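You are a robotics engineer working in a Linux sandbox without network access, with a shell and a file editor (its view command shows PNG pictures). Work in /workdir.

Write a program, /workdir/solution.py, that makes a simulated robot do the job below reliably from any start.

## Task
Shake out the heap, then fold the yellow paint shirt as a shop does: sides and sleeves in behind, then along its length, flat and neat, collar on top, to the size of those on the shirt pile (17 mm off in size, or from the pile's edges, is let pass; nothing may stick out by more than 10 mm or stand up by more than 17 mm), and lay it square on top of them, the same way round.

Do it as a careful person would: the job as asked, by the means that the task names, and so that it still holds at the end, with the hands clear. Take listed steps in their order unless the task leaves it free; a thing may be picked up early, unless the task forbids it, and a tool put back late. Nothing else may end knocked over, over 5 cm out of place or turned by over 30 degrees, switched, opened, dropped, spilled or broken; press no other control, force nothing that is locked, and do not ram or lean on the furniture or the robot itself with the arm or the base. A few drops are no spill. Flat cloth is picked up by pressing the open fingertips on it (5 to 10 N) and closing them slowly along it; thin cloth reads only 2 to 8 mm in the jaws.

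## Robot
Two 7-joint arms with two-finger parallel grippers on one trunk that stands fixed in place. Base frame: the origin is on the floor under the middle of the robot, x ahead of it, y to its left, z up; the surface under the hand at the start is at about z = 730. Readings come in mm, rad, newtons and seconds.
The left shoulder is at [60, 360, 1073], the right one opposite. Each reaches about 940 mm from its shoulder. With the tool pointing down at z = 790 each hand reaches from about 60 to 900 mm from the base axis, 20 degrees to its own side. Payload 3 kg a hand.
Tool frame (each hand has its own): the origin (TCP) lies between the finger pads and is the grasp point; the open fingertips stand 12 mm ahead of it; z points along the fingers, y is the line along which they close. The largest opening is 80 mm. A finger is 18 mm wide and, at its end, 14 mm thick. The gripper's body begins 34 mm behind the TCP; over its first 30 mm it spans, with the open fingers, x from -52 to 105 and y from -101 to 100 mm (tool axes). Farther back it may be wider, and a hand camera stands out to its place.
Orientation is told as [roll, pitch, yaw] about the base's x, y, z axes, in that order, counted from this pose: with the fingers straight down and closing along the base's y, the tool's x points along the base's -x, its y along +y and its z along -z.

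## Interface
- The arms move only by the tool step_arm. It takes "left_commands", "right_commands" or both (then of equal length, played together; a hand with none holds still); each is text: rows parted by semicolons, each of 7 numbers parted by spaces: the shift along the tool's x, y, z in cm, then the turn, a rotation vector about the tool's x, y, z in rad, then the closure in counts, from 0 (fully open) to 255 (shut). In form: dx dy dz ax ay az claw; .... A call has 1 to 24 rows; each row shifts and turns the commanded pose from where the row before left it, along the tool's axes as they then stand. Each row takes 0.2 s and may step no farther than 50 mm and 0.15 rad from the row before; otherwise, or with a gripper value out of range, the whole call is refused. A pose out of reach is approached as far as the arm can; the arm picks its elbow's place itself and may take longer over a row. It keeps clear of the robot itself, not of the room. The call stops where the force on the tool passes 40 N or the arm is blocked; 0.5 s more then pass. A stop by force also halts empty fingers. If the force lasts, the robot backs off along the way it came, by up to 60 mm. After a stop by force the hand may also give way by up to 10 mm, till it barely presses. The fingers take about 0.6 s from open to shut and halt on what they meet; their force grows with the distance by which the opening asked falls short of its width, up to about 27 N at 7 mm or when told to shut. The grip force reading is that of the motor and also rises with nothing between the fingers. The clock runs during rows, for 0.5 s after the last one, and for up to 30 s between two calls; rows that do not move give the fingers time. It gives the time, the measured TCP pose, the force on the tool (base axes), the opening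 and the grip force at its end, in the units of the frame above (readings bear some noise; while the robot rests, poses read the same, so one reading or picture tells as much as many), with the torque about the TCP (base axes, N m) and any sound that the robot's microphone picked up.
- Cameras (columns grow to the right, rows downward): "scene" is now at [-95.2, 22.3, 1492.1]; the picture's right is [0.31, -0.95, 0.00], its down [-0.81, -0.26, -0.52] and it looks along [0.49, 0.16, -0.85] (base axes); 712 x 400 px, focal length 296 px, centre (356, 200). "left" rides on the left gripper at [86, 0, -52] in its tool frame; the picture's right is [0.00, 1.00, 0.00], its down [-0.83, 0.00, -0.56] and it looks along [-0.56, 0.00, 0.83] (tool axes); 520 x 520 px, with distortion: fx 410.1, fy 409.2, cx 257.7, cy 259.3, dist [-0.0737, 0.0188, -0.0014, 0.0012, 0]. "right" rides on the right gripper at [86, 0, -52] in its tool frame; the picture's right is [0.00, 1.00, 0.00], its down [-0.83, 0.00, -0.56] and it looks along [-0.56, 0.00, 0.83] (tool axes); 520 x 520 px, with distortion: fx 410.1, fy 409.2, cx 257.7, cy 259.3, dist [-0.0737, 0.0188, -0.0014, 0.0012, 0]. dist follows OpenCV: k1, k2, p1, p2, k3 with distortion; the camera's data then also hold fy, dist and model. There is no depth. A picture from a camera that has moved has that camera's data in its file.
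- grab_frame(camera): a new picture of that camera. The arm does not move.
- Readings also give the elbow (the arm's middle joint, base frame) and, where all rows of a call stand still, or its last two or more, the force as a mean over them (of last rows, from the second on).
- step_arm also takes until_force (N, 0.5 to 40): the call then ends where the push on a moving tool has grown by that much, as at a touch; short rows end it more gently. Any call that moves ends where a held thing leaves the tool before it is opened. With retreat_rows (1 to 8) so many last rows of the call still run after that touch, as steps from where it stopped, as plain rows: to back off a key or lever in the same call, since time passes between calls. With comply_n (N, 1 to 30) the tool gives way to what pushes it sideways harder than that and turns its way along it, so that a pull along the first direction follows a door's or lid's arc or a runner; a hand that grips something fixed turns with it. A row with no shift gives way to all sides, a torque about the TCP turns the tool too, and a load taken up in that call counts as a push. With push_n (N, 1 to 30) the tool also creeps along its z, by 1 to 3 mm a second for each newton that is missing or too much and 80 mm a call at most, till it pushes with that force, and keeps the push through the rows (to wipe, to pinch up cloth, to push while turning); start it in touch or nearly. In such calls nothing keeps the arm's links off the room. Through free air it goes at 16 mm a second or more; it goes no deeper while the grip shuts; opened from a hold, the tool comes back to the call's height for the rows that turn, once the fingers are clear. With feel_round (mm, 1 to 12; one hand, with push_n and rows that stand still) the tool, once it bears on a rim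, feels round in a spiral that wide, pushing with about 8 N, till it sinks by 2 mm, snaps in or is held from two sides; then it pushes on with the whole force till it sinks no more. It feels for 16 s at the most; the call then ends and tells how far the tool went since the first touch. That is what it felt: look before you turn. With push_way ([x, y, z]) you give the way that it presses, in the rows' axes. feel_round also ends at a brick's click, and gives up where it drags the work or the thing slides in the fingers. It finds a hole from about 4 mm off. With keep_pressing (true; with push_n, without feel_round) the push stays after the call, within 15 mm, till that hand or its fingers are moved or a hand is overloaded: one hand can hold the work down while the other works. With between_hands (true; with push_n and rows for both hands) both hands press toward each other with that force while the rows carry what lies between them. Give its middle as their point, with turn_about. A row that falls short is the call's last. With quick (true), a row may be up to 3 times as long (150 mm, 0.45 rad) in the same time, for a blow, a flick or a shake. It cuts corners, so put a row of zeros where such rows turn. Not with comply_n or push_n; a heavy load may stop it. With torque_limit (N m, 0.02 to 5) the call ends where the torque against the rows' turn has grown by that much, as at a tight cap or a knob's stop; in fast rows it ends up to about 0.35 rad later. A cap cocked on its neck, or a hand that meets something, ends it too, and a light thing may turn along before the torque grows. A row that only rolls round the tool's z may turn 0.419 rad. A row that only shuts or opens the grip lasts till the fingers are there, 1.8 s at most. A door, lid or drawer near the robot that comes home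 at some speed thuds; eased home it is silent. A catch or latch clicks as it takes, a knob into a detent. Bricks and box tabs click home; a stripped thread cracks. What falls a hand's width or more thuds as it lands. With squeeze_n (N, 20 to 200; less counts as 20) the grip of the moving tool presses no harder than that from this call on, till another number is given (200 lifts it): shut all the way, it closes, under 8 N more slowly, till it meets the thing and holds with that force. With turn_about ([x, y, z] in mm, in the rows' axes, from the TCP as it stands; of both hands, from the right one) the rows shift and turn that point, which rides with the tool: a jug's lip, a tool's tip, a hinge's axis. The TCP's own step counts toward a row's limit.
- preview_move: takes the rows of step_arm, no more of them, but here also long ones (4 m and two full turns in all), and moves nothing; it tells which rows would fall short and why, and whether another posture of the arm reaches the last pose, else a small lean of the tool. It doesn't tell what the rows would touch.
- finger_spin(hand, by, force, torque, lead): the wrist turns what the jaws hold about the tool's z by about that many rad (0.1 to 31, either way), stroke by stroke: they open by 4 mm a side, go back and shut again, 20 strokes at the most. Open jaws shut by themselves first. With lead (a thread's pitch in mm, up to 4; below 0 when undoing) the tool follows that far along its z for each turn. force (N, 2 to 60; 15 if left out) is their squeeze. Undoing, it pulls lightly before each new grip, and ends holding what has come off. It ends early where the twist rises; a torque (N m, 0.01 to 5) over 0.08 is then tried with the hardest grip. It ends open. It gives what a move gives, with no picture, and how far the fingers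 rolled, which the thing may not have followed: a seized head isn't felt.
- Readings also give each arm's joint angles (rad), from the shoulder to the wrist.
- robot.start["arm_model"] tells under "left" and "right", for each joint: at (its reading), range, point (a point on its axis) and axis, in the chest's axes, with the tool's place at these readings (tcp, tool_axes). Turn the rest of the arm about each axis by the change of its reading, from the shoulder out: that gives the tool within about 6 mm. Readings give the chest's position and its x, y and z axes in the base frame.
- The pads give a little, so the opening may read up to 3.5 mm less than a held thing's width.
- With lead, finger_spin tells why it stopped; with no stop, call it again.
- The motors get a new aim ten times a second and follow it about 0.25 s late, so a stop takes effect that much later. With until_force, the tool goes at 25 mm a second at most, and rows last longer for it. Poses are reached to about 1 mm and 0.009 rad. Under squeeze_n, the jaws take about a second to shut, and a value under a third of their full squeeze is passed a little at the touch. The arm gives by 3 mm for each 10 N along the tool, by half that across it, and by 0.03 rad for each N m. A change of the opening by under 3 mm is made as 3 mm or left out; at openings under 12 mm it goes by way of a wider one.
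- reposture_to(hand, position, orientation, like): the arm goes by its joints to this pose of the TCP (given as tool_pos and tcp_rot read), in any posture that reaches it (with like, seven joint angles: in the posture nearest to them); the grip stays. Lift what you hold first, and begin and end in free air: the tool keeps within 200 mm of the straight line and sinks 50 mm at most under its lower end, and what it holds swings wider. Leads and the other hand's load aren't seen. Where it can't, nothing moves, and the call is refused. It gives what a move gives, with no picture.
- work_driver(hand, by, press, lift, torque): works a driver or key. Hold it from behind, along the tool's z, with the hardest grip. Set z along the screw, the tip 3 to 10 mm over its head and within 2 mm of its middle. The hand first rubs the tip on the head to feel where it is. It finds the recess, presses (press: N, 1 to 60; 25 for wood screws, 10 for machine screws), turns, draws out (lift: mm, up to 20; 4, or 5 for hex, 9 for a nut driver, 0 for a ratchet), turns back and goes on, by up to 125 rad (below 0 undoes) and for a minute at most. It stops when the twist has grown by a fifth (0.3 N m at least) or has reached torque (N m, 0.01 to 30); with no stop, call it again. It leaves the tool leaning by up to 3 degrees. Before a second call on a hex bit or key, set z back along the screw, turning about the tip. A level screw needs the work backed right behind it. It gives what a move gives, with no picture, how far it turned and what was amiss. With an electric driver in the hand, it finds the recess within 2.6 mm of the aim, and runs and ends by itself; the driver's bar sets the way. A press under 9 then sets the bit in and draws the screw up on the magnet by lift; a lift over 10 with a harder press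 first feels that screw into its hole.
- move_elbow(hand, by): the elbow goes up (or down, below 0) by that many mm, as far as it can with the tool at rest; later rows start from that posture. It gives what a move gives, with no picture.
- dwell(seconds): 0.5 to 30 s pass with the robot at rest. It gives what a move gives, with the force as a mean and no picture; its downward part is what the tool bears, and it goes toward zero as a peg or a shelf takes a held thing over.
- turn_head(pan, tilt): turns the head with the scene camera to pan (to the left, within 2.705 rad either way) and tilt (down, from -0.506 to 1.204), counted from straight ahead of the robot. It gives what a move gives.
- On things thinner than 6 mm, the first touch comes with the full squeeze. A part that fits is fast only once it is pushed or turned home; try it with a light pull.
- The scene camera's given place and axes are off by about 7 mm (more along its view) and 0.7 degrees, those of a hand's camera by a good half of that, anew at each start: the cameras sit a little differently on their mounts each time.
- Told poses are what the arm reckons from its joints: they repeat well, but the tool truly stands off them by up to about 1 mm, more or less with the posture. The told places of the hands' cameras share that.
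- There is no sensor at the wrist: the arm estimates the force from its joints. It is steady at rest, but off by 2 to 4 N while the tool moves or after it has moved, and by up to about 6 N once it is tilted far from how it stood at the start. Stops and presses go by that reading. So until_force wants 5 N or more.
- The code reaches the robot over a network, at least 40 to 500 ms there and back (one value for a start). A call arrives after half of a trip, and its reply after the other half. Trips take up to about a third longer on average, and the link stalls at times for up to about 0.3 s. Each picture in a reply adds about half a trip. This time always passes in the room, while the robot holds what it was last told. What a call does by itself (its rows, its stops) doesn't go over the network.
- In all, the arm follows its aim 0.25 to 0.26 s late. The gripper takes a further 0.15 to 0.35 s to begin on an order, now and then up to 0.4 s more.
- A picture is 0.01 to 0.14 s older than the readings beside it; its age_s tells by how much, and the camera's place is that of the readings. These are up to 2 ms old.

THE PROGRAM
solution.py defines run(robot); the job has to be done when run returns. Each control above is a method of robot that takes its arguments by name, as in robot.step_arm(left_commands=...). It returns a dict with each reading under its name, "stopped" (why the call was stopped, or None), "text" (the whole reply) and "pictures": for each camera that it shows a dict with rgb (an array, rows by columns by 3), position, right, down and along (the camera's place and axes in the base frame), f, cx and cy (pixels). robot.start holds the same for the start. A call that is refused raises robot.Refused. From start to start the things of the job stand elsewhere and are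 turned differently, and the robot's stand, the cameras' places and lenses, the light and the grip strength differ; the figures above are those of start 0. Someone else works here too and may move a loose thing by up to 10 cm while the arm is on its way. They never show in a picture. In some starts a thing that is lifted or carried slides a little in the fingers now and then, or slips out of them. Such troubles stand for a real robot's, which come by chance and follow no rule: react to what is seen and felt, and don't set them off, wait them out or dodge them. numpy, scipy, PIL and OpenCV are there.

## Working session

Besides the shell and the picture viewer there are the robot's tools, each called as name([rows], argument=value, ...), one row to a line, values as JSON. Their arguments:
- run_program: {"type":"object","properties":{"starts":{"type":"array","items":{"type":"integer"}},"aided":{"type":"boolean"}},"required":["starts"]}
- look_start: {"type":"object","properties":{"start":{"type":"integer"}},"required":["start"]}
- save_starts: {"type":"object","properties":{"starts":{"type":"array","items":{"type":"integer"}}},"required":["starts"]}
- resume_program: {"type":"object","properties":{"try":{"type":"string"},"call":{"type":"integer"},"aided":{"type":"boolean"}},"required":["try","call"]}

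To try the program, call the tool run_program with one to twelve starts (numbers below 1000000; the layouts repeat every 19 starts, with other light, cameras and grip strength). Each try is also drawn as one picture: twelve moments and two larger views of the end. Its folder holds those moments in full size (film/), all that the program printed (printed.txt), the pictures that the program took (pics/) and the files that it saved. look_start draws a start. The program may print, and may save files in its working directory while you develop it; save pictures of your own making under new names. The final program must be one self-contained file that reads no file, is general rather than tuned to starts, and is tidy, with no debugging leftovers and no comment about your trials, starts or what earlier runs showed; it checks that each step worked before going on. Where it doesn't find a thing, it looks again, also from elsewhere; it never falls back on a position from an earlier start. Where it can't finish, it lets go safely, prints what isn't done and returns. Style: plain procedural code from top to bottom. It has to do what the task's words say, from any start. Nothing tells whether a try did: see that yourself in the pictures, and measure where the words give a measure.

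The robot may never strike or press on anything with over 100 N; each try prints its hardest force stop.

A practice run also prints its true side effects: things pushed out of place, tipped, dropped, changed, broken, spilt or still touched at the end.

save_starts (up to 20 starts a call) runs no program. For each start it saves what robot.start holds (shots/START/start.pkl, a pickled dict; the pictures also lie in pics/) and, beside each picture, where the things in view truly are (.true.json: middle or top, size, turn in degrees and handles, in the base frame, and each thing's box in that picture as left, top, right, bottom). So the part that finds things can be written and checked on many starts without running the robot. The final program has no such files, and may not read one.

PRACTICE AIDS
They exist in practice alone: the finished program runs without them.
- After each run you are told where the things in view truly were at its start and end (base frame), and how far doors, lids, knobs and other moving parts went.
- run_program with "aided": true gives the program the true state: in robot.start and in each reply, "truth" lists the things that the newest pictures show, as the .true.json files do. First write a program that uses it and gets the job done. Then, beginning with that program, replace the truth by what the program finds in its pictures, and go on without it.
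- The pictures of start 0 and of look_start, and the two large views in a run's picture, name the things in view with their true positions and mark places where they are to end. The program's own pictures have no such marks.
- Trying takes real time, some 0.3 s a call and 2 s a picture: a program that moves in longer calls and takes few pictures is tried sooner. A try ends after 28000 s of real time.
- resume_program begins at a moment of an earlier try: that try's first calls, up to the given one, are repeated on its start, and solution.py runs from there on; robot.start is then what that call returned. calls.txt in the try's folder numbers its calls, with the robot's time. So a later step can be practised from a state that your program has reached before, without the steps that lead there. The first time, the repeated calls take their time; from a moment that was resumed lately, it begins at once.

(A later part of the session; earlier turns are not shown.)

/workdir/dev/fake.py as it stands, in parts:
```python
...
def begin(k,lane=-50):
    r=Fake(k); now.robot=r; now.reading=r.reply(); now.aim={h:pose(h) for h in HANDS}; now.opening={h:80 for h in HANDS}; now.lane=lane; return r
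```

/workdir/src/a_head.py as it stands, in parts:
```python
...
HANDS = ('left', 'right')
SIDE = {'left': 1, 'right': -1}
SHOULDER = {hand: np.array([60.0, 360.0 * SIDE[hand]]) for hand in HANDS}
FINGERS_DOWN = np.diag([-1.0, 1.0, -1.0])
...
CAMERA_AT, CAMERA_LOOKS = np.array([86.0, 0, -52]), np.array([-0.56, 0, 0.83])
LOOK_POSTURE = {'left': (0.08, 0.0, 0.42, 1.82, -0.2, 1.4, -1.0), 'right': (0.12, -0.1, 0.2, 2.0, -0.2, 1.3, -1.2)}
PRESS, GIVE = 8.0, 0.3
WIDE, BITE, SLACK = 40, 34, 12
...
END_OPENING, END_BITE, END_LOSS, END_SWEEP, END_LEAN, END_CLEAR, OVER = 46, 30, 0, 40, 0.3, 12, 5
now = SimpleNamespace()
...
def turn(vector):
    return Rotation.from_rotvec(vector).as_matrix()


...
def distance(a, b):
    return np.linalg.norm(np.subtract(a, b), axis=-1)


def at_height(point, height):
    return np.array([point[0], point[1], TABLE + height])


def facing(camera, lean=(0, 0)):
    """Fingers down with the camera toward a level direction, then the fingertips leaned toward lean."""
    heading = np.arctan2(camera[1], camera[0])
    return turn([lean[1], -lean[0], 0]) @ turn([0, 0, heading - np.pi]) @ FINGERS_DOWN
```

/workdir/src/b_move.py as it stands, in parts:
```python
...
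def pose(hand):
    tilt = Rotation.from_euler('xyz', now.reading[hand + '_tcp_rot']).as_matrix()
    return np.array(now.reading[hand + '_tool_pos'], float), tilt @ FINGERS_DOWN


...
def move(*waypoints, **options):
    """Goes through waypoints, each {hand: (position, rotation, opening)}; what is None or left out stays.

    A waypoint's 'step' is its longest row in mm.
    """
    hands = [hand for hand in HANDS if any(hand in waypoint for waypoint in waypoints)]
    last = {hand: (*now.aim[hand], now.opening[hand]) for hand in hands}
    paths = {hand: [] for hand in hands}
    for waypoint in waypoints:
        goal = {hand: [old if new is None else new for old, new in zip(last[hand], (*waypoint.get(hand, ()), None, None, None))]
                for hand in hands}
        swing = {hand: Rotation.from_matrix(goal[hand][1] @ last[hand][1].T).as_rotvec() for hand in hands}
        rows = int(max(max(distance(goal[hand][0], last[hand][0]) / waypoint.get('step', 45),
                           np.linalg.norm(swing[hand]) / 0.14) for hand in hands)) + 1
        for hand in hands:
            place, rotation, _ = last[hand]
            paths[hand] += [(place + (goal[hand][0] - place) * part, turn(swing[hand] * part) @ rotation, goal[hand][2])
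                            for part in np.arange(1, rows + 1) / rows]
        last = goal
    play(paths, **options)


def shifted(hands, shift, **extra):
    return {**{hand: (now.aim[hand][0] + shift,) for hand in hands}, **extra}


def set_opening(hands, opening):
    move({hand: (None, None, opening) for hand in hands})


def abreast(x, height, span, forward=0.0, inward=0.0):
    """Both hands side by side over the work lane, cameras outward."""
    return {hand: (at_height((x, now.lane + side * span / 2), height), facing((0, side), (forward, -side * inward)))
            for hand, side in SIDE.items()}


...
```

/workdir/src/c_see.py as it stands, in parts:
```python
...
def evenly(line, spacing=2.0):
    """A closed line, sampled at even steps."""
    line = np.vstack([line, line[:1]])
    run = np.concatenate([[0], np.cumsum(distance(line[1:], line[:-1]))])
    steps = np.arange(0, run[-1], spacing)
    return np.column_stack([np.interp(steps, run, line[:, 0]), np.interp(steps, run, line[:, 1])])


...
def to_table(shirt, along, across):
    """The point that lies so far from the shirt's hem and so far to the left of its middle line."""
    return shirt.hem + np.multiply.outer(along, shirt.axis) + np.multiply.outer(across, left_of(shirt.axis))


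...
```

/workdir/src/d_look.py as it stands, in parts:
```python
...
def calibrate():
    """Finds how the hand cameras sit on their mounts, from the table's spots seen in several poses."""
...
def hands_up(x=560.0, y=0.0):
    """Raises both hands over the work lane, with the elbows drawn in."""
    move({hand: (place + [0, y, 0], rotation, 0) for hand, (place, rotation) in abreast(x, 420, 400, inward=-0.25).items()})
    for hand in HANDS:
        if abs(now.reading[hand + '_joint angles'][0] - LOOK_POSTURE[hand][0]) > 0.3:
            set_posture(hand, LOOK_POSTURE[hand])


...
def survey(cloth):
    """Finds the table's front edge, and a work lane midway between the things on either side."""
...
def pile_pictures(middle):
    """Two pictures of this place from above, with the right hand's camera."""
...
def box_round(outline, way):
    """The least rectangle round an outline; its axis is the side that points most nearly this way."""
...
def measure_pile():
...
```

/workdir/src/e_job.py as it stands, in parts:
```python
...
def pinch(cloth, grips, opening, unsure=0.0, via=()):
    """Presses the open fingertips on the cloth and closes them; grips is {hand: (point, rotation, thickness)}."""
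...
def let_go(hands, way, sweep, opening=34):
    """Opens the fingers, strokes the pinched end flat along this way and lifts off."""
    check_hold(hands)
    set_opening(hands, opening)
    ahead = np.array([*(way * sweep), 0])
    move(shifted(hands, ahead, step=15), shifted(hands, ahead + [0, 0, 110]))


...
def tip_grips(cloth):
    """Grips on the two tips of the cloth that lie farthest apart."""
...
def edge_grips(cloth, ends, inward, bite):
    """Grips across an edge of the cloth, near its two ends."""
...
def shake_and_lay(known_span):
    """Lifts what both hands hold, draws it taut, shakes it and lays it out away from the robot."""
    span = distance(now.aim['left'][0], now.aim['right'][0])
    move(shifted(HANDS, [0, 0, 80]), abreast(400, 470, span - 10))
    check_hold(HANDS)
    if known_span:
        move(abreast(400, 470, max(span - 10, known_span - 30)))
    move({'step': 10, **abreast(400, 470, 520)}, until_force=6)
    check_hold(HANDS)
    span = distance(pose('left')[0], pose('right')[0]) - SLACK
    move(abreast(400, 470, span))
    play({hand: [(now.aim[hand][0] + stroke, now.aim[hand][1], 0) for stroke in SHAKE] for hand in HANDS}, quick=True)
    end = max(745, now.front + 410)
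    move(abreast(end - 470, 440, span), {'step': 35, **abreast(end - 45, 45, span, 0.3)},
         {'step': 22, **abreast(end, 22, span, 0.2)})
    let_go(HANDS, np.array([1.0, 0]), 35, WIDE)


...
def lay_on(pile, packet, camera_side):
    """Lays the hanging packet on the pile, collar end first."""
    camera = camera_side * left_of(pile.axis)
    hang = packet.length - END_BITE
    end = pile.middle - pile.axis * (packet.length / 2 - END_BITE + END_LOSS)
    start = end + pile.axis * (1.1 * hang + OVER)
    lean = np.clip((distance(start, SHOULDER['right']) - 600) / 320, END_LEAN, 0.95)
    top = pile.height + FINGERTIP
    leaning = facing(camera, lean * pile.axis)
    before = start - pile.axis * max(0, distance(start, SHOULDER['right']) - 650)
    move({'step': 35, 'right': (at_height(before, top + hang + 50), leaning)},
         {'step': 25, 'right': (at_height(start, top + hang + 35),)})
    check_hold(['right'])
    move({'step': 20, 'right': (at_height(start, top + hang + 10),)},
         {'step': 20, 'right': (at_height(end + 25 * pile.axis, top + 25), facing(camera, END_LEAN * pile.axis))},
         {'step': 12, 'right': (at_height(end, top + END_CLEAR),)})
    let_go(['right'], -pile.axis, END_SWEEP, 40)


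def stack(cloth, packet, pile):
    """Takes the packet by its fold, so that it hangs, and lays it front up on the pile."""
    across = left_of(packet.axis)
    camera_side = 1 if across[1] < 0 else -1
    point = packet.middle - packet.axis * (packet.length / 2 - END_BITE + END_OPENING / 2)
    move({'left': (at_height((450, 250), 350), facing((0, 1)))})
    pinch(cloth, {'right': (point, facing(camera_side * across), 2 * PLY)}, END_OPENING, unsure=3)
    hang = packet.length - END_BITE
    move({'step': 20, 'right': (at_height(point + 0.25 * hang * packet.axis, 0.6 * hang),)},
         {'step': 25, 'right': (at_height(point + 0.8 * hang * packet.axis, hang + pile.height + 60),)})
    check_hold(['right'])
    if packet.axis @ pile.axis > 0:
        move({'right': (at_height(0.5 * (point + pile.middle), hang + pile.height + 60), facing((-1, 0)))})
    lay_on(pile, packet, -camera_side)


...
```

```bash
cd /workdir; sed -i 's/^PRESS, GIVE = 8.0, 0.3/PRESS, GIVE = 8.0, 0.45/' src/a_head.py; cat > dev/synth.py <<'E'
PILES={0:(666,-536,8),1:(652,-419,30),2:(574,-487,30),3:(726,-529,34),4:(647,-500,13),5:(544,-453,-10),6:(708,-500,0),7:(691,-539,-15),8:(820,-499,11),9:(592,-507,33),10:(583,-479,0),11:(641,-417,-20),12:(457,-577,-15),13:(663,-508,20),14:(638,-514,0),15:(784,-509,-25),16:(749,-610,10),17:(518,-565,30),18:(620,-492,0)}
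def syn(poly,sh):
    o=evenly(to_table(sh,*np.array(poly,float).T)); corner=np.array([180.,-460]); patch=np.zeros((840,760),np.uint8); cv2.fillPoly(patch,[(o-corner).astype(np.int32)],1)
    return SimpleNamespace(outline=o,corner=corner,patch=patch,middle=o.mean(0))
def dry_job(k,Q,front,pile=None):
    global look, check_unmoved, check_hold
    check_unmoved=lambda *a:None; check_hold=lambda *a:None
    now.front=front; end=max(745,front+410)
    a=np.radians(PILES[k][2]); pile=pile or SimpleNamespace(middle=np.array(PILES[k][:2],float),axis=np.array([np.cos(a),np.sin(a)]),length=229,width=189,height=42)
    sh=SimpleNamespace(hem=np.array([end+25.,now.lane]),axis=np.array([-1.,0])) if not Q else SimpleNamespace(hem=np.array([end-385.,now.lane]),axis=np.array([1.,0]))
    L=[(0,160),(255,160),(270,205),(360,205),(430,55)]; R=[(u,-v) for u,v in L[::-1]]
    states=[syn([(0,110),(410,110),(430,73)]+[(u,v+18) for u,v in R],sh),syn([(0,92),(410,92),(430,55),(430,-55),(410,-92),(0,-92)],sh),syn([(185,92),(410,92),(410,-92),(185,-92)],sh)]
    def look():
        hands_up(); return states.pop(0)
    heap=syn([(0,0),(90,-140),(170,-130),(140,40),(40,110),(-5,100)],SimpleNamespace(hem=np.array([front+100.,now.lane+70]),axis=np.array([1.,0])))
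    def step(n,f,*a):
        dbg('==',n)
        try: return f(*a)
        except Setback as e: dbg('SETBACK',n,e); set_opening(HANDS,30); move(shifted(HANDS,[0,0,60])); hands_up()
    step('r1',lambda:(pinch(heap,tip_grips(heap),50),shake_and_lay(0))); hands_up()
    c=syn(L+R,sh)
    step('r2',lambda:(pinch(c,edge_grips(c,to_table(sh,np.zeros(2),np.array([160,-160])),sh.axis,BITE),WIDE),shake_and_lay(0))); hands_up()
    step('s1',fold_side,c,sh,1,[92,92],0); c=look()
    step('s2',fold_side,c,sh,-1,[75,75],6); c=look()
    step('len',fold_length,c,box_round(c.outline,sh.axis),227); c=syn([(185,92),(410,92),(410,-92),(185,-92)],sh)
    step('stack',stack,c,box_round(c.outline,sh.axis),pile)
E
cat > /tmp/t4.py <<'E'
import sys
for f in ('src/a_head.py','src/b_move.py','src/c_see.py','src/d_look.py','src/e_job.py','dev/fake.py','dev/synth.py'): exec(open(f).read())
np.set_printoptions(precision=1,suppress=True,linewidth=250)
FR={15:360,3:310,8:310,13:310,16:310,1:260,6:260,18:260}
picture_from=lambda *a:None
def one(k,Q,lane,verbose):
    global dbg
    r=begin(k,-40); r.verbose=verbose; marks=[]
    def dbg(*a):
        marks.append((a[1],len(r.trace)))
        if verbose: print(*a)
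    dbg('==','cal')
    for height, span, heading, lean in ((320, 420, 2.97, 0.0), (190, 400, 1.57, 0.1), (270, 330, 0.57, 0.2)):
        cameras = {hand: np.array([np.cos(heading), side * np.sin(heading)]) for hand, side in SIDE.items()}
        move({hand: (at_height((620, side * span / 2 - 50), height), facing(cameras[hand], lean * cameras[hand])) for hand, side in SIDE.items()})
    hands_up(); now.lane=lane; dbg('==','pile'); pile_pictures(np.array(PILES[k][:2],float)); hands_up()
    dry_job(k,Q,FR.get(k,210)); dbg('==','insp'); pile_pictures(np.array(PILES[k][:2],float))
    marks.append(('',len(r.trace))); out=''
    for (n,a),(_,b) in zip(marks,marks[1:]):
        T=r.trace[a:b]; e=max(t[1] for t in T); ey=max([t[2] for t in T if t[0]=='left']+[0]); m=min(t[3] for t in T)
        out+=f' {n}:'+(f'ERR{e:.0f} ' if e>3 else '')+(f'EY{ey:.0f} ' if ey>385 else '')+(f'M{m:.2f}' if m<0.12 else '')
    print(k,Q,lane,f't{r.t:.0f}',out)
if len(sys.argv)>1: one(int(sys.argv[1]),int(sys.argv[2]),float(sys.argv[3]),True)
else:
    for k in range(19): one(k,k in(0,3,16,12,8,7),(-60,10)[k in (5,11,18,10,14)],False)
E
time python /tmp/t4.py; python /tmp/t4.py 15 0 -60
```

```text
0 True -60 t142  cal: pile: r1:EY388  r2: s1: s2: len: stack: insp:
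1 False -60 t136  cal: pile: r1:EY386  r2: s1: s2: len: stack: insp:
2 False -60 t135  cal: pile: r1:EY387  r2: s1: s2: len: stack: insp:
3 True -60 t140  cal: pile: r1:EY406  r2:EY396  s1: s2: len: stack: insp:
4 False -60 t136  cal: pile: r1:EY399  r2: s1: s2: len: stack: insp:
5 False 10 t136  cal: pile: r1: r2: s1: s2: len:EY416  stack:M0.04 insp:
6 False -60 t137  cal: pile: r1:EY393  r2: s1: s2: len: stack: insp:
7 True -60 t142  cal: pile: r1:EY388  r2: s1: s2: len: stack: insp:ERR511 M0.00
8 True -60 t143  cal: pile: r1:EY392  r2: s1: s2: len: stack: insp:
9 False -60 t135  cal: pile: r1:EY395  r2: s1: s2: len: stack: insp:
10 False 10 t136  cal: pile: r1: r2: s1: s2: len:EY415  stack: insp:
11 False 10 t136  cal: pile: r1: r2: s1: s2: len: stack: insp:
12 True -60 t142  cal: pile: r1:EY388  r2: s1: s2: len: stack:M0.00 insp:ERR427 M0.00
13 False -60 t136  cal: pile: r1:EY406  r2: s1: s2: len: stack: insp:
14 False 10 t137  cal: pile: r1: r2: s1: s2: len: stack: insp:
15 False -60 t137  cal: pile: r1:EY386  r2: s1: s2: len: stack: insp:
16 True -60 t143  cal: pile: r1:EY403  r2:EY393  s1: s2: len: stack: insp:
17 False -60 t136  cal: pile: r1:EY396  r2: s1: s2: len: stack:ERR6 M0.00 insp:
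18 False 10 t136  cal: pile: r1: r2: s1: s2: len: stack: insp:
== cal
  1.5  | l [ 620  160 1050] err0 ey324..343 ex92 m0.79 dq0.12 q[ 0.2  0.2  0.2  1.9 -0.   1.1  0.2] | r [ 620 -260 1050] err0 ey-343..-342 ex115 m0.92 dq0.07 q[ 0.1  0.1  0.   2.  -0.   1.   0. ]
  4.4  | l [620 150 920] err0 ey318..323 ex191 m1.05 dq0.12 q[ 0.1  0.4  0.3  2.  -0.3  0.9 -1. ] | r [ 620 -250  920] err0 ey-341..-335 ex172 m0.92 dq0.12 q[ 0.1  0.3  0.1  2.1 -0.2  0.8 -1.2]
  6.7  | l [ 620  115 1000] err0 ey318..321 ex206 m1.03 dq0.12 q[ 0.   0.2  0.4  2.  -0.4  0.8 -1.9] | r [ 620 -215 1000] err0 ey-335..-335 ex176 m0.88 dq0.12 q[ 0.   0.1  0.2  2.2 -0.3  0.8 -2.1]
  9.0  | l [ 560  160 1150] err0 ey320..324 ex132 m1.03 dq0.11 q[ 0.1 -0.   0.4  1.9 -0.2  1.4 -1.1] | r [ 560 -240 1150] err0 ey-337..-335 ex105 m0.89 dq0.12 q[ 0.1 -0.1  0.2  2.  -0.2  1.3 -1.2]
== pile
 11.3  | r [ 679 -545 1062] err0 ey-391..-341 ex104 m0.91 dq0.10 q[-0.2  0.1 -0.   2.1 -0.5  0.5 -1.5]
 12.8  | r [ 677 -409 1046] err0 ey-382..-349 ex178 m0.95 dq0.25 q[ 0.1  0.2  0.   2.1 -1.1  0.9 -0.8]
 14.5  | l [ 560  140 1150] err0 ey320..323 ex134 m1.18 dq0.01 q[ 0.1  0.   0.4  1.8 -0.2  1.4 -1. ] | r [ 560 -260 1150] err0 ey-347..-343 ex101 m0.95 dq0.20 q[ 0.2 -0.1  0.1  2.  -0.2  1.3 -1.2]
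== r1
 16.8  | l [482  89 872] err0 ey307..320 ex137 m0.64 dq0.13 q[ 0.1  0.2  0.4  2.4 -0.2  0.5 -0.1] | r [ 602 -100  872] err0 ey-340..-296 ex112 m0.92 dq0.10 q[ 0.2  0.4  0.2  2.  -0.2  0.7 -1.8]
 18.5  | l [482  89 741] err0 ey274..301 ex224 m0.65 dq0.10 q[ 0.3  0.6  0.2  2.3 -0.4  0.3  0.1] | r [ 602 -100  741] err0 ey-291..-274 ex276 m1.00 dq0.08 q[ 0.3  0.7  0.2  2.  -0.2  0.5 -1.8]
 19.4  | l [482  89 741] err0 ey274..274 ex284 m0.72 dq0.00 q[ 0.3  0.6  0.2  2.3 -0.4  0.3  0.1] | r [ 602 -100  741] err0 ey-274..-274 ex317 m1.00 dq0.00 q[ 0.3  0.7  0.2  2.  -0.2  0.5 -1.8]
 22.5  | l [ 400   47 1200] err0 ey288..332 ex14 m0.62 dq0.13 q[ 0.2 -0.4  0.5  2.1  0.2  1.4 -1. ] | r [ 400 -167 1200] err0 ey-360..-282 ex-39 m0.69 dq0.13 q[ 0.2 -0.6  0.2  2.3  0.1  1.4 -1.2]
 26.4  | l [ 400  200 1200] err0 ey335..359 ex-53 m0.74 dq0.02 q[ 0.2 -0.6  0.2  2.3  0.1  1.4 -1.3] | r [ 400 -320 1200] err0 ey-374..-362 ex-76 m0.66 dq0.02 q[ 0.1 -0.7  0.   2.4  0.   1.5 -1.5]
 27.3  | l [ 400  194 1200] err0 ey358..358 ex-51 m0.74 dq0.01 q[ 0.2 -0.6  0.2  2.3  0.1  1.4 -1.2] | r [ 400 -314 1200] err0 ey-374..-374 ex-75 m0.66 dq0.01 q[ 0.1 -0.7  0.   2.4  0.   1.5 -1.4]
 28.8  | l [ 400  194 1200] err0 ey356..358 ex-51 m0.74 dq0.27 q[ 0.2 -0.6  0.2  2.3  0.1  1.4 -1.2] | r [ 400 -314 1200] err0 ey-374..-372 ex-75 m0.66 dq0.27 q[ 0.1 -0.7  0.   2.4  0.   1.5 -1.4]
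 34.1  | l [770 194 752] err0 ey318..386 ex-138 m0.42 dq0.11 q[ 0.1  1.   0.2  1.5 -0.4  0.5 -1.1] | r [ 770 -314  752] err0 ey-387..-341 ex-168 m0.32 dq0.12 q[ 0.   0.9  0.   1.6 -0.1  0.4 -1.5]
 35.0  | l [770 194 752] err0 ey326..326 ex363 m0.77 dq0.00 q[ 0.1  1.   0.2  1.5 -0.4  0.5 -1.1] | r [ 770 -314  752] err0 ey-344..-344 ex358 m0.83 dq0.00 q[ 0.   0.9  0.   1.6 -0.1  0.4 -1.5]
 36.9  | l [805 194 862] err0 ey324..332 ex348 m0.67 dq0.08 q[ 0.   0.8  0.3  1.4 -0.3  0.7 -1.1] | r [ 805 -314  862] err0 ey-347..-344 ex338 m0.74 dq0.08 q[ 0.   0.8  0.   1.5 -0.1  0.6 -1.5]
 39.4  | l [ 560  140 1150] err0 ey320..330 ex140 m1.01 dq0.12 q[ 0.1  0.   0.4  1.8 -0.2  1.4 -1. ] | r [ 560 -260 1150] err0 ey-346..-335 ex102 m1.03 dq0.12 q[ 0.2 -0.1  0.   2.  -0.2  1.3 -1.2]
== r2
 41.7  | l [781  82 873] err0 ey299..318 ex168 m0.77 dq0.17 q[ 0.1  1.   0.4  1.2 -0.2  1.  -1.2] | r [ 781 -202  872] err0 ey-340..-306 ex132 m0.91 dq0.16 q[ 0.2  0.8  0.1  1.4 -0.   1.  -1.3]
 43.4  | l [781  82 743] err0 ey288..297 ex364 m0.53 dq0.07 q[ 0.1  1.2  0.3  1.1 -0.2  0.8 -1.2] | r [ 781 -202  741] err0 ey-304..-299 ex350 m0.67 dq0.07 q[ 0.2  1.1  0.   1.3 -0.1  0.8 -1.3]
 44.3  | l [781  82 743] err0 ey288..288 ex376 m0.53 dq0.00 q[ 0.1  1.2  0.3  1.1 -0.2  0.8 -1.2] | r [ 781 -202  741] err0 ey-299..-299 ex370 m0.67 dq0.00 q[ 0.2  1.1  0.   1.3 -0.1  0.8 -1.3]
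 47.8  | l [ 400   77 1200] err0 ey293..327 ex-10 m0.62 dq0.22 q[ 0.1 -0.4  0.5  2.1  0.2  1.4 -1.1] | r [ 400 -197 1200] err0 ey-377..-301 ex-45 m0.73 dq0.19 q[ 0.3 -0.6  0.1  2.3  0.1  1.4 -1.2]
 51.1  | l [ 400  200 1200] err0 ey329..343 ex-58 m0.74 dq0.02 q[ 0.1 -0.6  0.3  2.3  0.2  1.4 -1.3] | r [ 400 -320 1200] err0 ey-389..-378 ex-74 m0.66 dq0.02 q[ 0.2 -0.7 -0.   2.4 -0.   1.5 -1.4]
 52.0  | l [ 400  194 1200] err0 ey343..343 ex-56 m0.75 dq0.01 q[ 0.1 -0.6  0.3  2.3  0.2  1.4 -1.3] | r [ 400 -314 1200] err0 ey-388..-388 ex-73 m0.66 dq0.01 q[ 0.2 -0.7 -0.   2.4 -0.   1.5 -1.4]
 53.5  | l [ 400  194 1200] err0 ey342..343 ex-56 m0.75 dq0.27 q[ 0.1 -0.6  0.3  2.3  0.2  1.4 -1.3] | r [ 400 -314 1200] err0 ey-388..-385 ex-73 m0.66 dq0.27 q[ 0.2 -0.7 -0.   2.4 -0.   1.5 -1.4]
 58.8  | l [770 194 752] err0 ey324..366 ex-145 m0.42 dq0.13 q[ 0.   1.   0.3  1.5 -0.5  0.5 -1. ] | r [ 770 -314  752] err0 ey-405..-332 ex-165 m0.32 dq0.12 q[ 0.1  0.9 -0.   1.6  0.   0.4 -1.5]
 59.7  | l [770 194 752] err0 ey338..338 ex366 m0.76 dq0.00 q[ 0.   1.   0.3  1.5 -0.5  0.5 -1. ] | r [ 770 -314  752] err0 ey-334..-334 ex357 m0.83 dq0.00 q[ 0.1  0.9 -0.   1.6  0.   0.4 -1.5]
 61.6  | l [805 194 862] err0 ey335..343 ex351 m0.66 dq0.08 q[-0.   0.9  0.3  1.4 -0.4  0.7 -1.1] | r [ 805 -314  862] err0 ey-337..-335 ex338 m0.74 dq0.08 q[ 0.1  0.8 -0.   1.5  0.   0.6 -1.5]
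 64.1  | l [ 560  140 1150] err0 ey321..342 ex141 m0.99 dq0.12 q[ 0.   0.   0.5  1.8 -0.2  1.4 -1. ] | r [ 560 -260 1150] err0 ey-349..-327 ex103 m1.03 dq0.12 q[ 0.3 -0.1 -0.   2.  -0.3  1.3 -1.2]
== s1
 68.6  | l [ 470 -258  872] err0 ey150..320 ex140 m0.72 dq0.21 q[ 0.7  0.9  0.4  1.3 -0.4  1.   1.2] | r [ 771 -213  872] err0 ey-344..-299 ex119 m0.76 dq0.14 q[ 0.1  0.8  0.1  1.5 -0.1  0.9 -2.9]
 70.3  | l [ 470 -258  743] err0 ey128..144 ex271 m0.61 dq0.07 q[ 0.7  1.1  0.4  1.2 -0.5  0.9  1.2] | r [ 771 -213  741] err0 ey-315..-310 ex344 m0.72 dq0.07 q[ 0.1  1.   0.1  1.4 -0.1  0.7 -2.9]
 71.2  | l [ 470 -258  743] err0 ey128..128 ex279 m0.61 dq0.00 q[ 0.7  1.1  0.4  1.2 -0.5  0.9  1.2] | r [ 771 -213  741] err0 ey-310..-310 ex367 m0.72 dq0.00 q[ 0.1  1.   0.1  1.4 -0.1  0.7 -2.9]
 73.5  | l [470 -92 754] err0 ey136..218 ex277 m0.69 dq0.13 q[ 0.5  0.8  0.4  1.9 -0.5  0.5  1.2] | r [ 771 -137  751] err0 ey-309..-278 ex359 m0.67 dq0.03 q[ 0.2  1.1  0.1  1.3 -0.1  0.8 -2.8]
 74.4  | l [470 -92 754] err0 ey213..213 ex292 m0.91 dq0.00 q[ 0.5  0.8  0.4  1.9 -0.5  0.5  1.2] | r [ 771 -137  751] err0 ey-278..-278 ex365 m0.67 dq0.00 q[ 0.2  1.1  0.1  1.3 -0.1  0.8 -2.8]
 76.3  | l [470 -54 864] err0 ey219..263 ex245 m0.92 dq0.08 q[ 0.3  0.5  0.5  2.1 -0.4  0.7  1. ] | r [771 -99 861] err0 ey-272..-261 ex344 m0.63 dq0.08 q[ 0.3  0.9  0.1  1.3 -0.1  1.  -2.7]
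 77.6  | l [470  40 930] err0 ey281..306 ex170 m0.72 dq0.11 q[ 0.1  0.1  0.6  2.3 -0.1  0.7  0.8] | r [ 771 -160  930] err0 ey-298..-279 ex325 m0.83 dq0.06 q[ 0.2  0.7  0.1  1.4 -0.1  1.  -2.8]
 80.7  | l [ 560  140 1150] err0 ey309..321 ex140 m0.75 dq0.17 q[-0.1  0.   0.6  1.8 -0.2  1.4 -1. ] | r [ 560 -260 1150] err0 ey-350..-299 ex103 m0.96 dq0.14 q[ 0.4 -0.1 -0.1  2.  -0.3  1.3 -1.2]
== s2
 85.2  | l [771  75 874] err0 ey312..328 ex158 m0.84 dq0.14 q[-0.   0.9  0.6  1.4 -0.8  0.8 -2.3] | r [470 120 872] err0 ey-350..-204 ex101 m0.51 dq0.14 q[ 0.7  0.5  0.2  1.9 -0.1  0.7  0.9]
 86.9  | l [771  75 743] err0 ey311..324 ex359 m0.59 dq0.07 q[ 0.   1.1  0.5  1.3 -0.9  0.6 -2.2] | r [470 120 743] err0 ey-194..-165 ex236 m0.95 dq0.08 q[ 0.7  0.8  0.1  1.8 -0.2  0.5  1. ]
 87.8  | l [771  75 743] err0 ey311..311 ex376 m0.59 dq0.00 q[ 0.   1.1  0.5  1.3 -0.9  0.6 -2.2] | r [470 120 743] err0 ey-165..-165 ex262 m0.95 dq0.00 q[ 0.7  0.8  0.1  1.8 -0.2  0.5  1. ]
 90.1  | l [771   1 751] err0 ey267..311 ex370 m0.50 dq0.05 q[ 0.2  1.2  0.5  1.1 -0.9  0.7 -2.2] | r [470 -44 760] err0 ey-245..-176 ex229 m0.74 dq0.09 q[ 0.5  0.5  0.1  2.3 -0.2  0.3  0.8]
 91.0  | l [771   1 751] err0 ey267..267 ex371 m0.50 dq0.00 q[ 0.2  1.2  0.5  1.1 -0.9  0.7 -2.2] | r [470 -44 760] err0 ey-238..-238 ex255 m0.75 dq0.00 q[ 0.5  0.5  0.1  2.3 -0.2  0.3  0.8]
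 92.9  | l [771 -37 861] err0 ey240..258 ex357 m0.42 dq0.08 q[ 0.2  1.1  0.5  1.1 -0.8  0.9 -2.3] | r [470 -82 870] err0 ey-291..-243 ex185 m0.62 dq0.10 q[ 0.4  0.2  0.2  2.4 -0.1  0.5  0.6]
 94.2  | l [771  40 930] err0 ey275..311 ex343 m0.73 dq0.11 q[ 0.   0.9  0.6  1.4 -0.7  0.9 -2.3] | r [ 470 -160  930] err0 ey-328..-304 ex122 m0.51 dq0.08 q[ 0.3 -0.   0.1  2.5  0.   0.7  0.4]
 97.3  | l [ 560  140 1150] err0 ey315..321 ex141 m0.96 dq0.14 q[-0.1  0.   0.6  1.8 -0.2  1.4 -1. ] | r [ 560 -260 1150] err0 ey-347..-331 ex100 m0.54 dq0.14 q[ 0.3 -0.1  0.   2.  -0.2  1.3 -1.2]
== len
100.0  | l [787   8 874] err0 ey274..328 ex171 m0.60 dq0.18 q[ 0.1  1.1  0.5  0.9 -0.2  1.1 -1.1] | r [ 787 -128  874] err0 ey-341..-293 ex131 m0.85 dq0.15 q[ 0.2  0.9  0.1  1.3  0.2  0.9 -1.4]
101.7  | l [787   8 746] err0 ey257..272 ex369 m0.34 dq0.08 q[ 0.2  1.4  0.5  0.8 -0.3  1.  -1.1] | r [ 787 -128  746] err0 ey-291..-286 ex355 m0.61 dq0.07 q[ 0.2  1.1  0.1  1.2  0.2  0.8 -1.5]
102.6  | l [787   8 746] err0 ey257..257 ex369 m0.34 dq0.00 q[ 0.2  1.4  0.5  0.8 -0.3  1.  -1.1] | r [ 787 -128  746] err0 ey-286..-286 ex372 m0.61 dq0.00 q[ 0.2  1.1  0.1  1.2  0.2  0.8 -1.5]
106.1  | l [451   8 766] err0 ey268..325 ex254 m0.45 dq0.17 q[ 0.2  0.6  0.5  2.4 -0.3  0.1 -0.8] | r [ 451 -128  766] err0 ey-310..-288 ex196 m0.49 dq0.15 q[ 0.2  0.4  0.4  2.5  0.7  0.1 -1.7]
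107.0  | l [451   8 766] err0 ey284..284 ex289 m0.68 dq0.00 q[ 0.2  0.6  0.5  2.4 -0.3  0.1 -0.8] | r [ 451 -128  766] err0 ey-293..-293 ex256 m0.51 dq0.00 q[ 0.2  0.4  0.4  2.5  0.7  0.1 -1.7]
108.9  | l [411   8 876] err0 ey275..320 ex201 m0.51 dq0.18 q[-0.2  0.3  0.9  2.5 -0.   0.3 -0.8] | r [ 411 -128  876] err0 ey-314..-295 ex127 m0.33 dq0.15 q[ 0.2 -0.   0.4  2.7  0.6  0.4 -1.6]
111.2  | l [ 560  140 1150] err0 ey307..325 ex110 m0.55 dq0.16 q[-0.4  0.   0.9  1.8 -0.3  1.4 -1. ] | r [ 560 -260 1150] err0 ey-335..-323 ex69 m0.36 dq0.20 q[-0.1 -0.1  0.3  2.  -0.2  1.3 -1.3]
   reposture left [ 0.1  0.   0.4  1.8 -0.2  1.4 -1. ]
== stack
112.7  | l [ 450  250 1080] err0 ey327..346 ex-6 m0.54 dq0.20 q[ 0.  -0.5  0.2  2.5  0.1  1.1 -1.4]
115.0  | r [603 -60 872] err0 ey-334..-302 ex114 m0.97 dq0.10 q[ 0.1  0.5  0.4  1.9 -0.3  0.7 -0.9]
116.7  | r [603 -60 747] err0 ey-297..-282 ex292 m0.95 dq0.07 q[ 0.2  0.8  0.3  1.9 -0.4  0.5 -0.8]
117.6  | r [603 -60 747] err0 ey-282..-282 ex328 m0.95 dq0.00 q[ 0.2  0.8  0.3  1.9 -0.4  0.5 -0.8]
121.3  | r [ 447  -60 1027] err0 ey-314..-285 ex80 m0.71 dq0.07 q[ 0.1 -0.1  0.6  2.3  0.1  0.9 -1. ]
126.6  | r [ 908 -567 1014] err0 ey-479..-317 ex69 m0.56 dq0.21 q[-0.5  0.9  0.4  1.2 -1.1  0.4 -0.7]
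131.1  | r [ 709 -474  796] err0 ey-499..-479 ex298 m0.79 dq0.07 q[-0.6  0.8  0.5  1.9 -1.   0.4 -0.6]
132.0  | r [ 709 -474  796] err0 ey-495..-495 ex298 m0.97 dq0.00 q[-0.6  0.8  0.5  1.9 -1.   0.4 -0.6]
133.9  | r [ 673 -457  906] err0 ey-492..-469 ex231 m0.91 dq0.10 q[-0.8  0.4  0.7  2.1 -0.8  0.5 -0.7]
== insp
135.4  | r [ 679 -545 1062] err0 ey-460..-430 ex171 m0.93 dq0.16 q[-1.   0.2  0.8  2.  -0.7  0.6 -1.4]
136.9  | r [ 677 -409 1046] err0 ey-415..-391 ex173 m0.96 dq0.21 q[-0.7  0.2  0.8  2.  -1.2  1.1 -0.7]
15 0 -60.0 t137  cal: pile: r1:EY386  r2: s1: s2: len: stack: insp:
real	3m19.356s
user	3m15.602s
sys	0m0.493s
```

```bash
cd /workdir; python - <<'E'
import re
def sub(f,a,b):
    s=open(f).read(); assert a in s,(f,a); open(f,'w').write(s.replace(a,b))
sub('src/a_head.py','''def facing(camera, lean=(0, 0)):
    """Fingers down with the camera toward a level direction, then the fingertips leaned toward lean."""
    heading = np.arctan2(camera[1], camera[0])
    return turn([lean[1], -lean[0], 0]) @ turn([0, 0, heading - np.pi]) @ FINGERS_DOWN
''','''def rotation_of(attitude):
    """Fingers down with the camera at a heading, then the fingertips leaned toward x and y."""
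    heading, lean_x, lean_y = attitude
    return turn([lean_y, -lean_x, 0]) @ turn([0, 0, heading - np.pi]) @ FINGERS_DOWN


def attitude_of(hand, rotation):
    """The inverse of rotation_of, with the heading counted within the range of this hand's wrist."""
    fingers = rotation[:, 2]
    lean = fingers[:2] / np.sinc(np.arccos(np.clip(-fingers[2], -1, 1)) / np.pi)
    camera = turn([-lean[1], lean[0], 0]) @ rotation[:, 0]
    heading = (SIDE[hand] * np.arctan2(camera[1], camera[0]) + 0.9) % (2 * np.pi) - 0.9
    return np.array([SIDE[hand] * heading, *lean])


def facing(camera, lean=(0, 0)):
    return rotation_of((np.arctan2(camera[1], camera[0]), *lean))
''')
sub('src/b_move.py','''        swing = {hand: Rotation.from_matrix(goal[hand][1] @ last[hand][1].T).as_rotvec() for hand in hands}
''','''        swing = {hand: attitude_of(hand, goal[hand][1]) - attitude_of(hand, last[hand][1]) for hand in hands}
''')
sub('src/b_move.py','np.linalg.norm(swing[hand]) / 0.14)','np.linalg.norm(swing[hand]) / 0.125)')
sub('src/b_move.py','''            place, rotation, _ = last[hand]
            paths[hand] += [(place + (goal[hand][0] - place) * part, turn(swing[hand] * part) @ rotation, goal[hand][2])
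''','''            place, attitude = last[hand][0], attitude_of(hand, last[hand][1])
            paths[hand] += [(place + (goal[hand][0] - place) * part, rotation_of(attitude + swing[hand] * part), goal[hand][2])
''')
sub('src/a_head.py',"'left': (0.08, 0.0, 0.42,","'left': (0.0, 0.0, 0.5,")
sub('src/d_look.py',"LOOK_POSTURE[hand][0]) > 0.3:","LOOK_POSTURE[hand][0]) > POSTURE_PLAY[hand]:")
sub('src/a_head.py',"PRESS, GIVE","POSTURE_PLAY = {'left': 0.2, 'right': 0.4}\nPRESS, GIVE")
sub('src/e_job.py','abreast(400, 470, 520)','abreast(400, 470, 470)')
sub('src/e_job.py','''    if packet.axis @ pile.axis > 0:
        move({'right': (at_height(0.5 * (point + pile.middle), hang + pile.height + 60), facing((-1, 0)))})
''','')
sub('src/e_job.py','''    lean = np.clip((distance(start, SHOULDER['right']) - 600) / 320, END_LEAN, 0.95)
''','''    end_lean = np.clip((distance(end, SHOULDER['right']) - 430) / 400, 0, END_LEAN)
    lean = np.clip((distance(start, SHOULDER['right']) - 600) / 320, end_lean, 0.95)
''')
sub('src/e_job.py','facing(camera, END_LEAN * pile.axis)','facing(camera, end_lean * pile.axis)')
sub('src/e_job.py','point + 0.8 * hang * packet.axis','point + 0.6 * hang * packet.axis')
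sub('src/e_job.py','shifted(hands, ahead + [0, 0, 110])','shifted(hands, ahead + [0, 0, 70])')
E
cat > dev/logtail.py <<'E'


# ================================================================ development only
import time, pickle, traceback
T0 = time.time(); COUNT = [0, 0]
np.set_printoptions(precision=1, suppress=True, linewidth=220)
IDS = {608839: 0, 407568: 1, 534032: 2, 601611: 3, 640289: 4, 409057: 5, 490482: 6, 527770: 7, 612360: 8, 589675: 9, 581996: 10, 478564: 11, 581303: 12, 508332: 13, 583512: 14, 549209: 15, 620863: 16, 516627: 17, 650941: 18}
def layout(robot):
    key = robot.start['left_tool_pos'][0]+robot.start['right_tool_pos'][0]*1000
    return IDS[min(IDS, key=lambda k: abs(k-key))]
def dbg(*a):
    with open('log.txt', 'a') as f: print(*a, file=f)
def brief(o):
    if isinstance(o, SimpleNamespace): return {k: (np.round(v, 3 if k in ('axis', 'stitch', 'inward') else 1).tolist()) for k, v in vars(o).items() if np.isscalar(v) or (isinstance(v, np.ndarray) and v.size < 5)}
    if isinstance(o, (tuple, list)): return [brief(v) for v in o]
    return o
_call = call
def call(control, **a):
    r = _call(control, **a); COUNT[0] += 1; R = now.reading
    who = [f.name for f in traceback.extract_stack()[-9:-1] if f.name not in ('move', 'play', 'wrapped', 'run', 'call', '<module>', '<listcomp>')]
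    dbg(f"[{COUNT[0]}] t={R['time_s']} real={time.time()-T0:.0f} {control} {a.get('camera', '')} {'>'.join(who[-3:])}")
    if control != 'grab_frame':
        for h in HANDS:
            if control != 'step_arm' or h+'_commands' in a:
                dbg('    ', h[0], R[h+'_tool_pos'], 'aim', now.aim[h][0], 'F', R[h+'_force'], 'w', R[h+'_width'], 'q', np.round(R[h+'_joint angles'], 1), 'ey', R[h+'_elbow'][1])
    for l in r['text'].split('\n'):
        if not l.startswith(('taken', 'stops so', 'left_', 'right_', 'chest', 'head', 'time_s', 'left joints', 'right joints')) and 'so far: 0 N' not in l: dbg('     !', l[:300])
    for th in r.get('truth', []):
        if 'yellow' in th['name']: dbg('     T', *[f'{k}={np.array(v).astype(int).tolist() if k != "lies_open" else v}' for k, v in th.items() if k in ('top_z', 'own_corners', 'lies_open', 'neck')])
    return r
def keep(name, pics, *rest):
    COUNT[1] += 1
    pickle.dump((pics, now.reading.get('truth'), *rest), open(f'{COUNT[1]:02d}_{name}.pkl', 'wb')); dbg('KEEP', COUNT[1], name)
def traced(name):
    f = globals()[name]
    def wrapped(*a, **k):
        r = f(*a, **k)
        if name == 'map_cloth': keep('look', a[0], a[1], a[2])
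        if name == 'pile_pictures': keep('pile', r, a[0]); dbg('TRUTH', now.reading.get('truth')); return r
        dbg('RES', name, brief(r[:2]) if name == 'straight_edges' else brief(r)); return r
    globals()[name] = wrapped
for _n in ('map_cloth', 'pile_pictures', 'straight_edges', 'fit_body', 'box_round', 'read_pile', 'spot_pile', 'reach_across'): traced(_n)
E
cat > dev/dry.py <<'E'
_play = play
def play(paths, **o):
    return _play({h: [(np.array([p[0], p[1], max(p[2], 865)]), R, w) for p, R, w in path] for h, path in paths.items()}, **o)
def run(robot):
    k = layout(robot); dbg('LAYOUT', k)
    now.robot, now.reading, now.mount, now.lane = robot, robot.start, {}, -40.0
    now.aim = {hand: pose(hand) for hand in HANDS}
    now.opening = dict.fromkeys(HANDS, 80)
    calibrate(); dbg('MOUNT', now.mount)
    c = look(); survey(c); dbg('SURVEY', now.front, now.lane, {h: g[0] for h, g in tip_grips(c).items()})
    pile = measure_pile(); hands_up()
    dry_job(k, k in (0, 3, 16, 12, 8, 7), now.front, pile)
    pile_pictures(pile.middle)
E
cat src/[a-e]_*.py dev/logtail.py dev/synth.py dev/dry.py > solution.py; python -c "import solution"; python /tmp/t4.py 12 1 -60 | tail -14;  python /tmp/t4.py 17 0 -60 | tail -12
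```

```text
114.0  | r [552 -60 872] err0 ey-347..-260 ex112 m0.87 dq0.09 q[ 0.5  0.4  0.   2.1 -0.   0.6 -1. ]
115.7  | r [552 -60 747] err0 ey-251..-226 ex240 m0.91 dq0.08 q[ 0.5  0.7  0.   2.1 -0.   0.4 -1. ]
116.6  | r [552 -60 747] err0 ey-226..-226 ex281 m0.97 dq0.00 q[ 0.5  0.7  0.   2.1 -0.   0.4 -1. ]
120.1  | r [ 669  -60 1027] err0 ey-267..-231 ex245 m0.98 dq0.07 q[ 0.5  0.4 -0.   1.6  0.   1.1 -1.1]
125.6  | r [ 601 -533 1029] err0 ey-378..-274 ex168 m0.95 dq0.09 q[ 0.2  0.1 -0.5  2.1  0.1  1.   1. ]
127.3  | r [ 589 -612 1014] err0 ey-389..-381 ex177 m0.78 dq0.08 q[ 0.2  0.2 -0.6  2.   0.1  1.   1.3]
131.8  | r [ 377 -555  796] err0 ey-394..-387 ex178 m0.27 dq0.07 q[ 0.   0.2 -0.4  2.8  0.5  0.2  0.9]
132.7  | r [ 377 -555  796] err0 ey-394..-394 ex202 m0.27 dq0.00 q[ 0.   0.2 -0.4  2.8  0.5  0.2  0.9]
134.4  | r [ 339 -545  866] err0 ey-416..-395 ex54 m0.11 dq0.61 q[ 0.  -0.2 -0.7  2.9 -0.4  0.4  1.5]
== insp
139.9  | r [ 440 -601 1050] err0 ey-471..-416 ex-16 m0.13 dq0.12 q[ 0.5 -0.5 -0.9  2.5 -0.8  1.1 -1. ]
141.4  | r [ 457 -611 1080] err0 ey-482..-474 ex-12 m0.58 dq0.12 q[ 0.6 -0.5 -0.9  2.4 -0.9  1.2 -1.5]
142.9  | r [ 457 -472 1064] err0 ey-471..-433 ex-7 m0.48 dq0.14 q[ 0.6 -0.4 -0.5  2.6 -1.   1.3 -1. ]
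12 1 -60.0 t143  cal: pile: r1:EY385  r2: s1: s2: len: stack:M0.11 insp:
114.6  | r [578 -60 872] err0 ey-338..-286 ex112 m0.93 dq0.10 q[ 0.3  0.4  0.3  2.  -0.2  0.7 -0.9]
116.3  | r [578 -60 747] err0 ey-280..-261 ex271 m1.01 dq0.08 q[ 0.3  0.7  0.2  2.  -0.3  0.5 -0.9]
117.2  | r [578 -60 747] err0 ey-261..-261 ex310 m1.02 dq0.00 q[ 0.3  0.7  0.2  2.  -0.3  0.5 -0.9]
120.7  | r [ 461  -60 1027] err0 ey-319..-265 ex97 m0.74 dq0.07 q[ 0.3 -0.1  0.4  2.3  0.   0.9 -1. ]
124.4  | r [ 637 -496 1014] err0 ey-387..-324 ex89 m0.67 dq0.11 q[-0.1  0.2 -0.1  2.   0.1  0.9 -2.4]
128.9  | r [ 447 -606  796] err0 ey-442..-387 ex193 m0.51 dq0.05 q[-0.4  0.3 -0.1  2.5  0.4  0.3 -3. ]
129.8  | r [ 447 -606  796] err0 ey-442..-442 ex220 m0.51 dq0.00 q[-0.4  0.3 -0.1  2.5  0.4  0.3 -3. ]
131.5  | r [ 412 -626  866] err0 ey-450..-421 ex150 m0.43 dq0.11 q[-0.4  0.1 -0.2  2.6  0.2  0.4 -2.9]
== insp
133.4  | r [ 518 -599 1080] err0 ey-408..-373 ex87 m0.44 dq0.28 q[-0.4 -0.2 -0.   2.3 -0.4  0.9 -1.7]
134.9  | r [ 518 -460 1064] err0 ey-362..-340 ex75 m0.64 dq0.18 q[-0.3 -0.2  0.3  2.4 -0.8  1.1 -1.1]
17 0 -60.0 t135  cal: pile: r1:EY393  r2: s1: s2: len: stack: insp:
```

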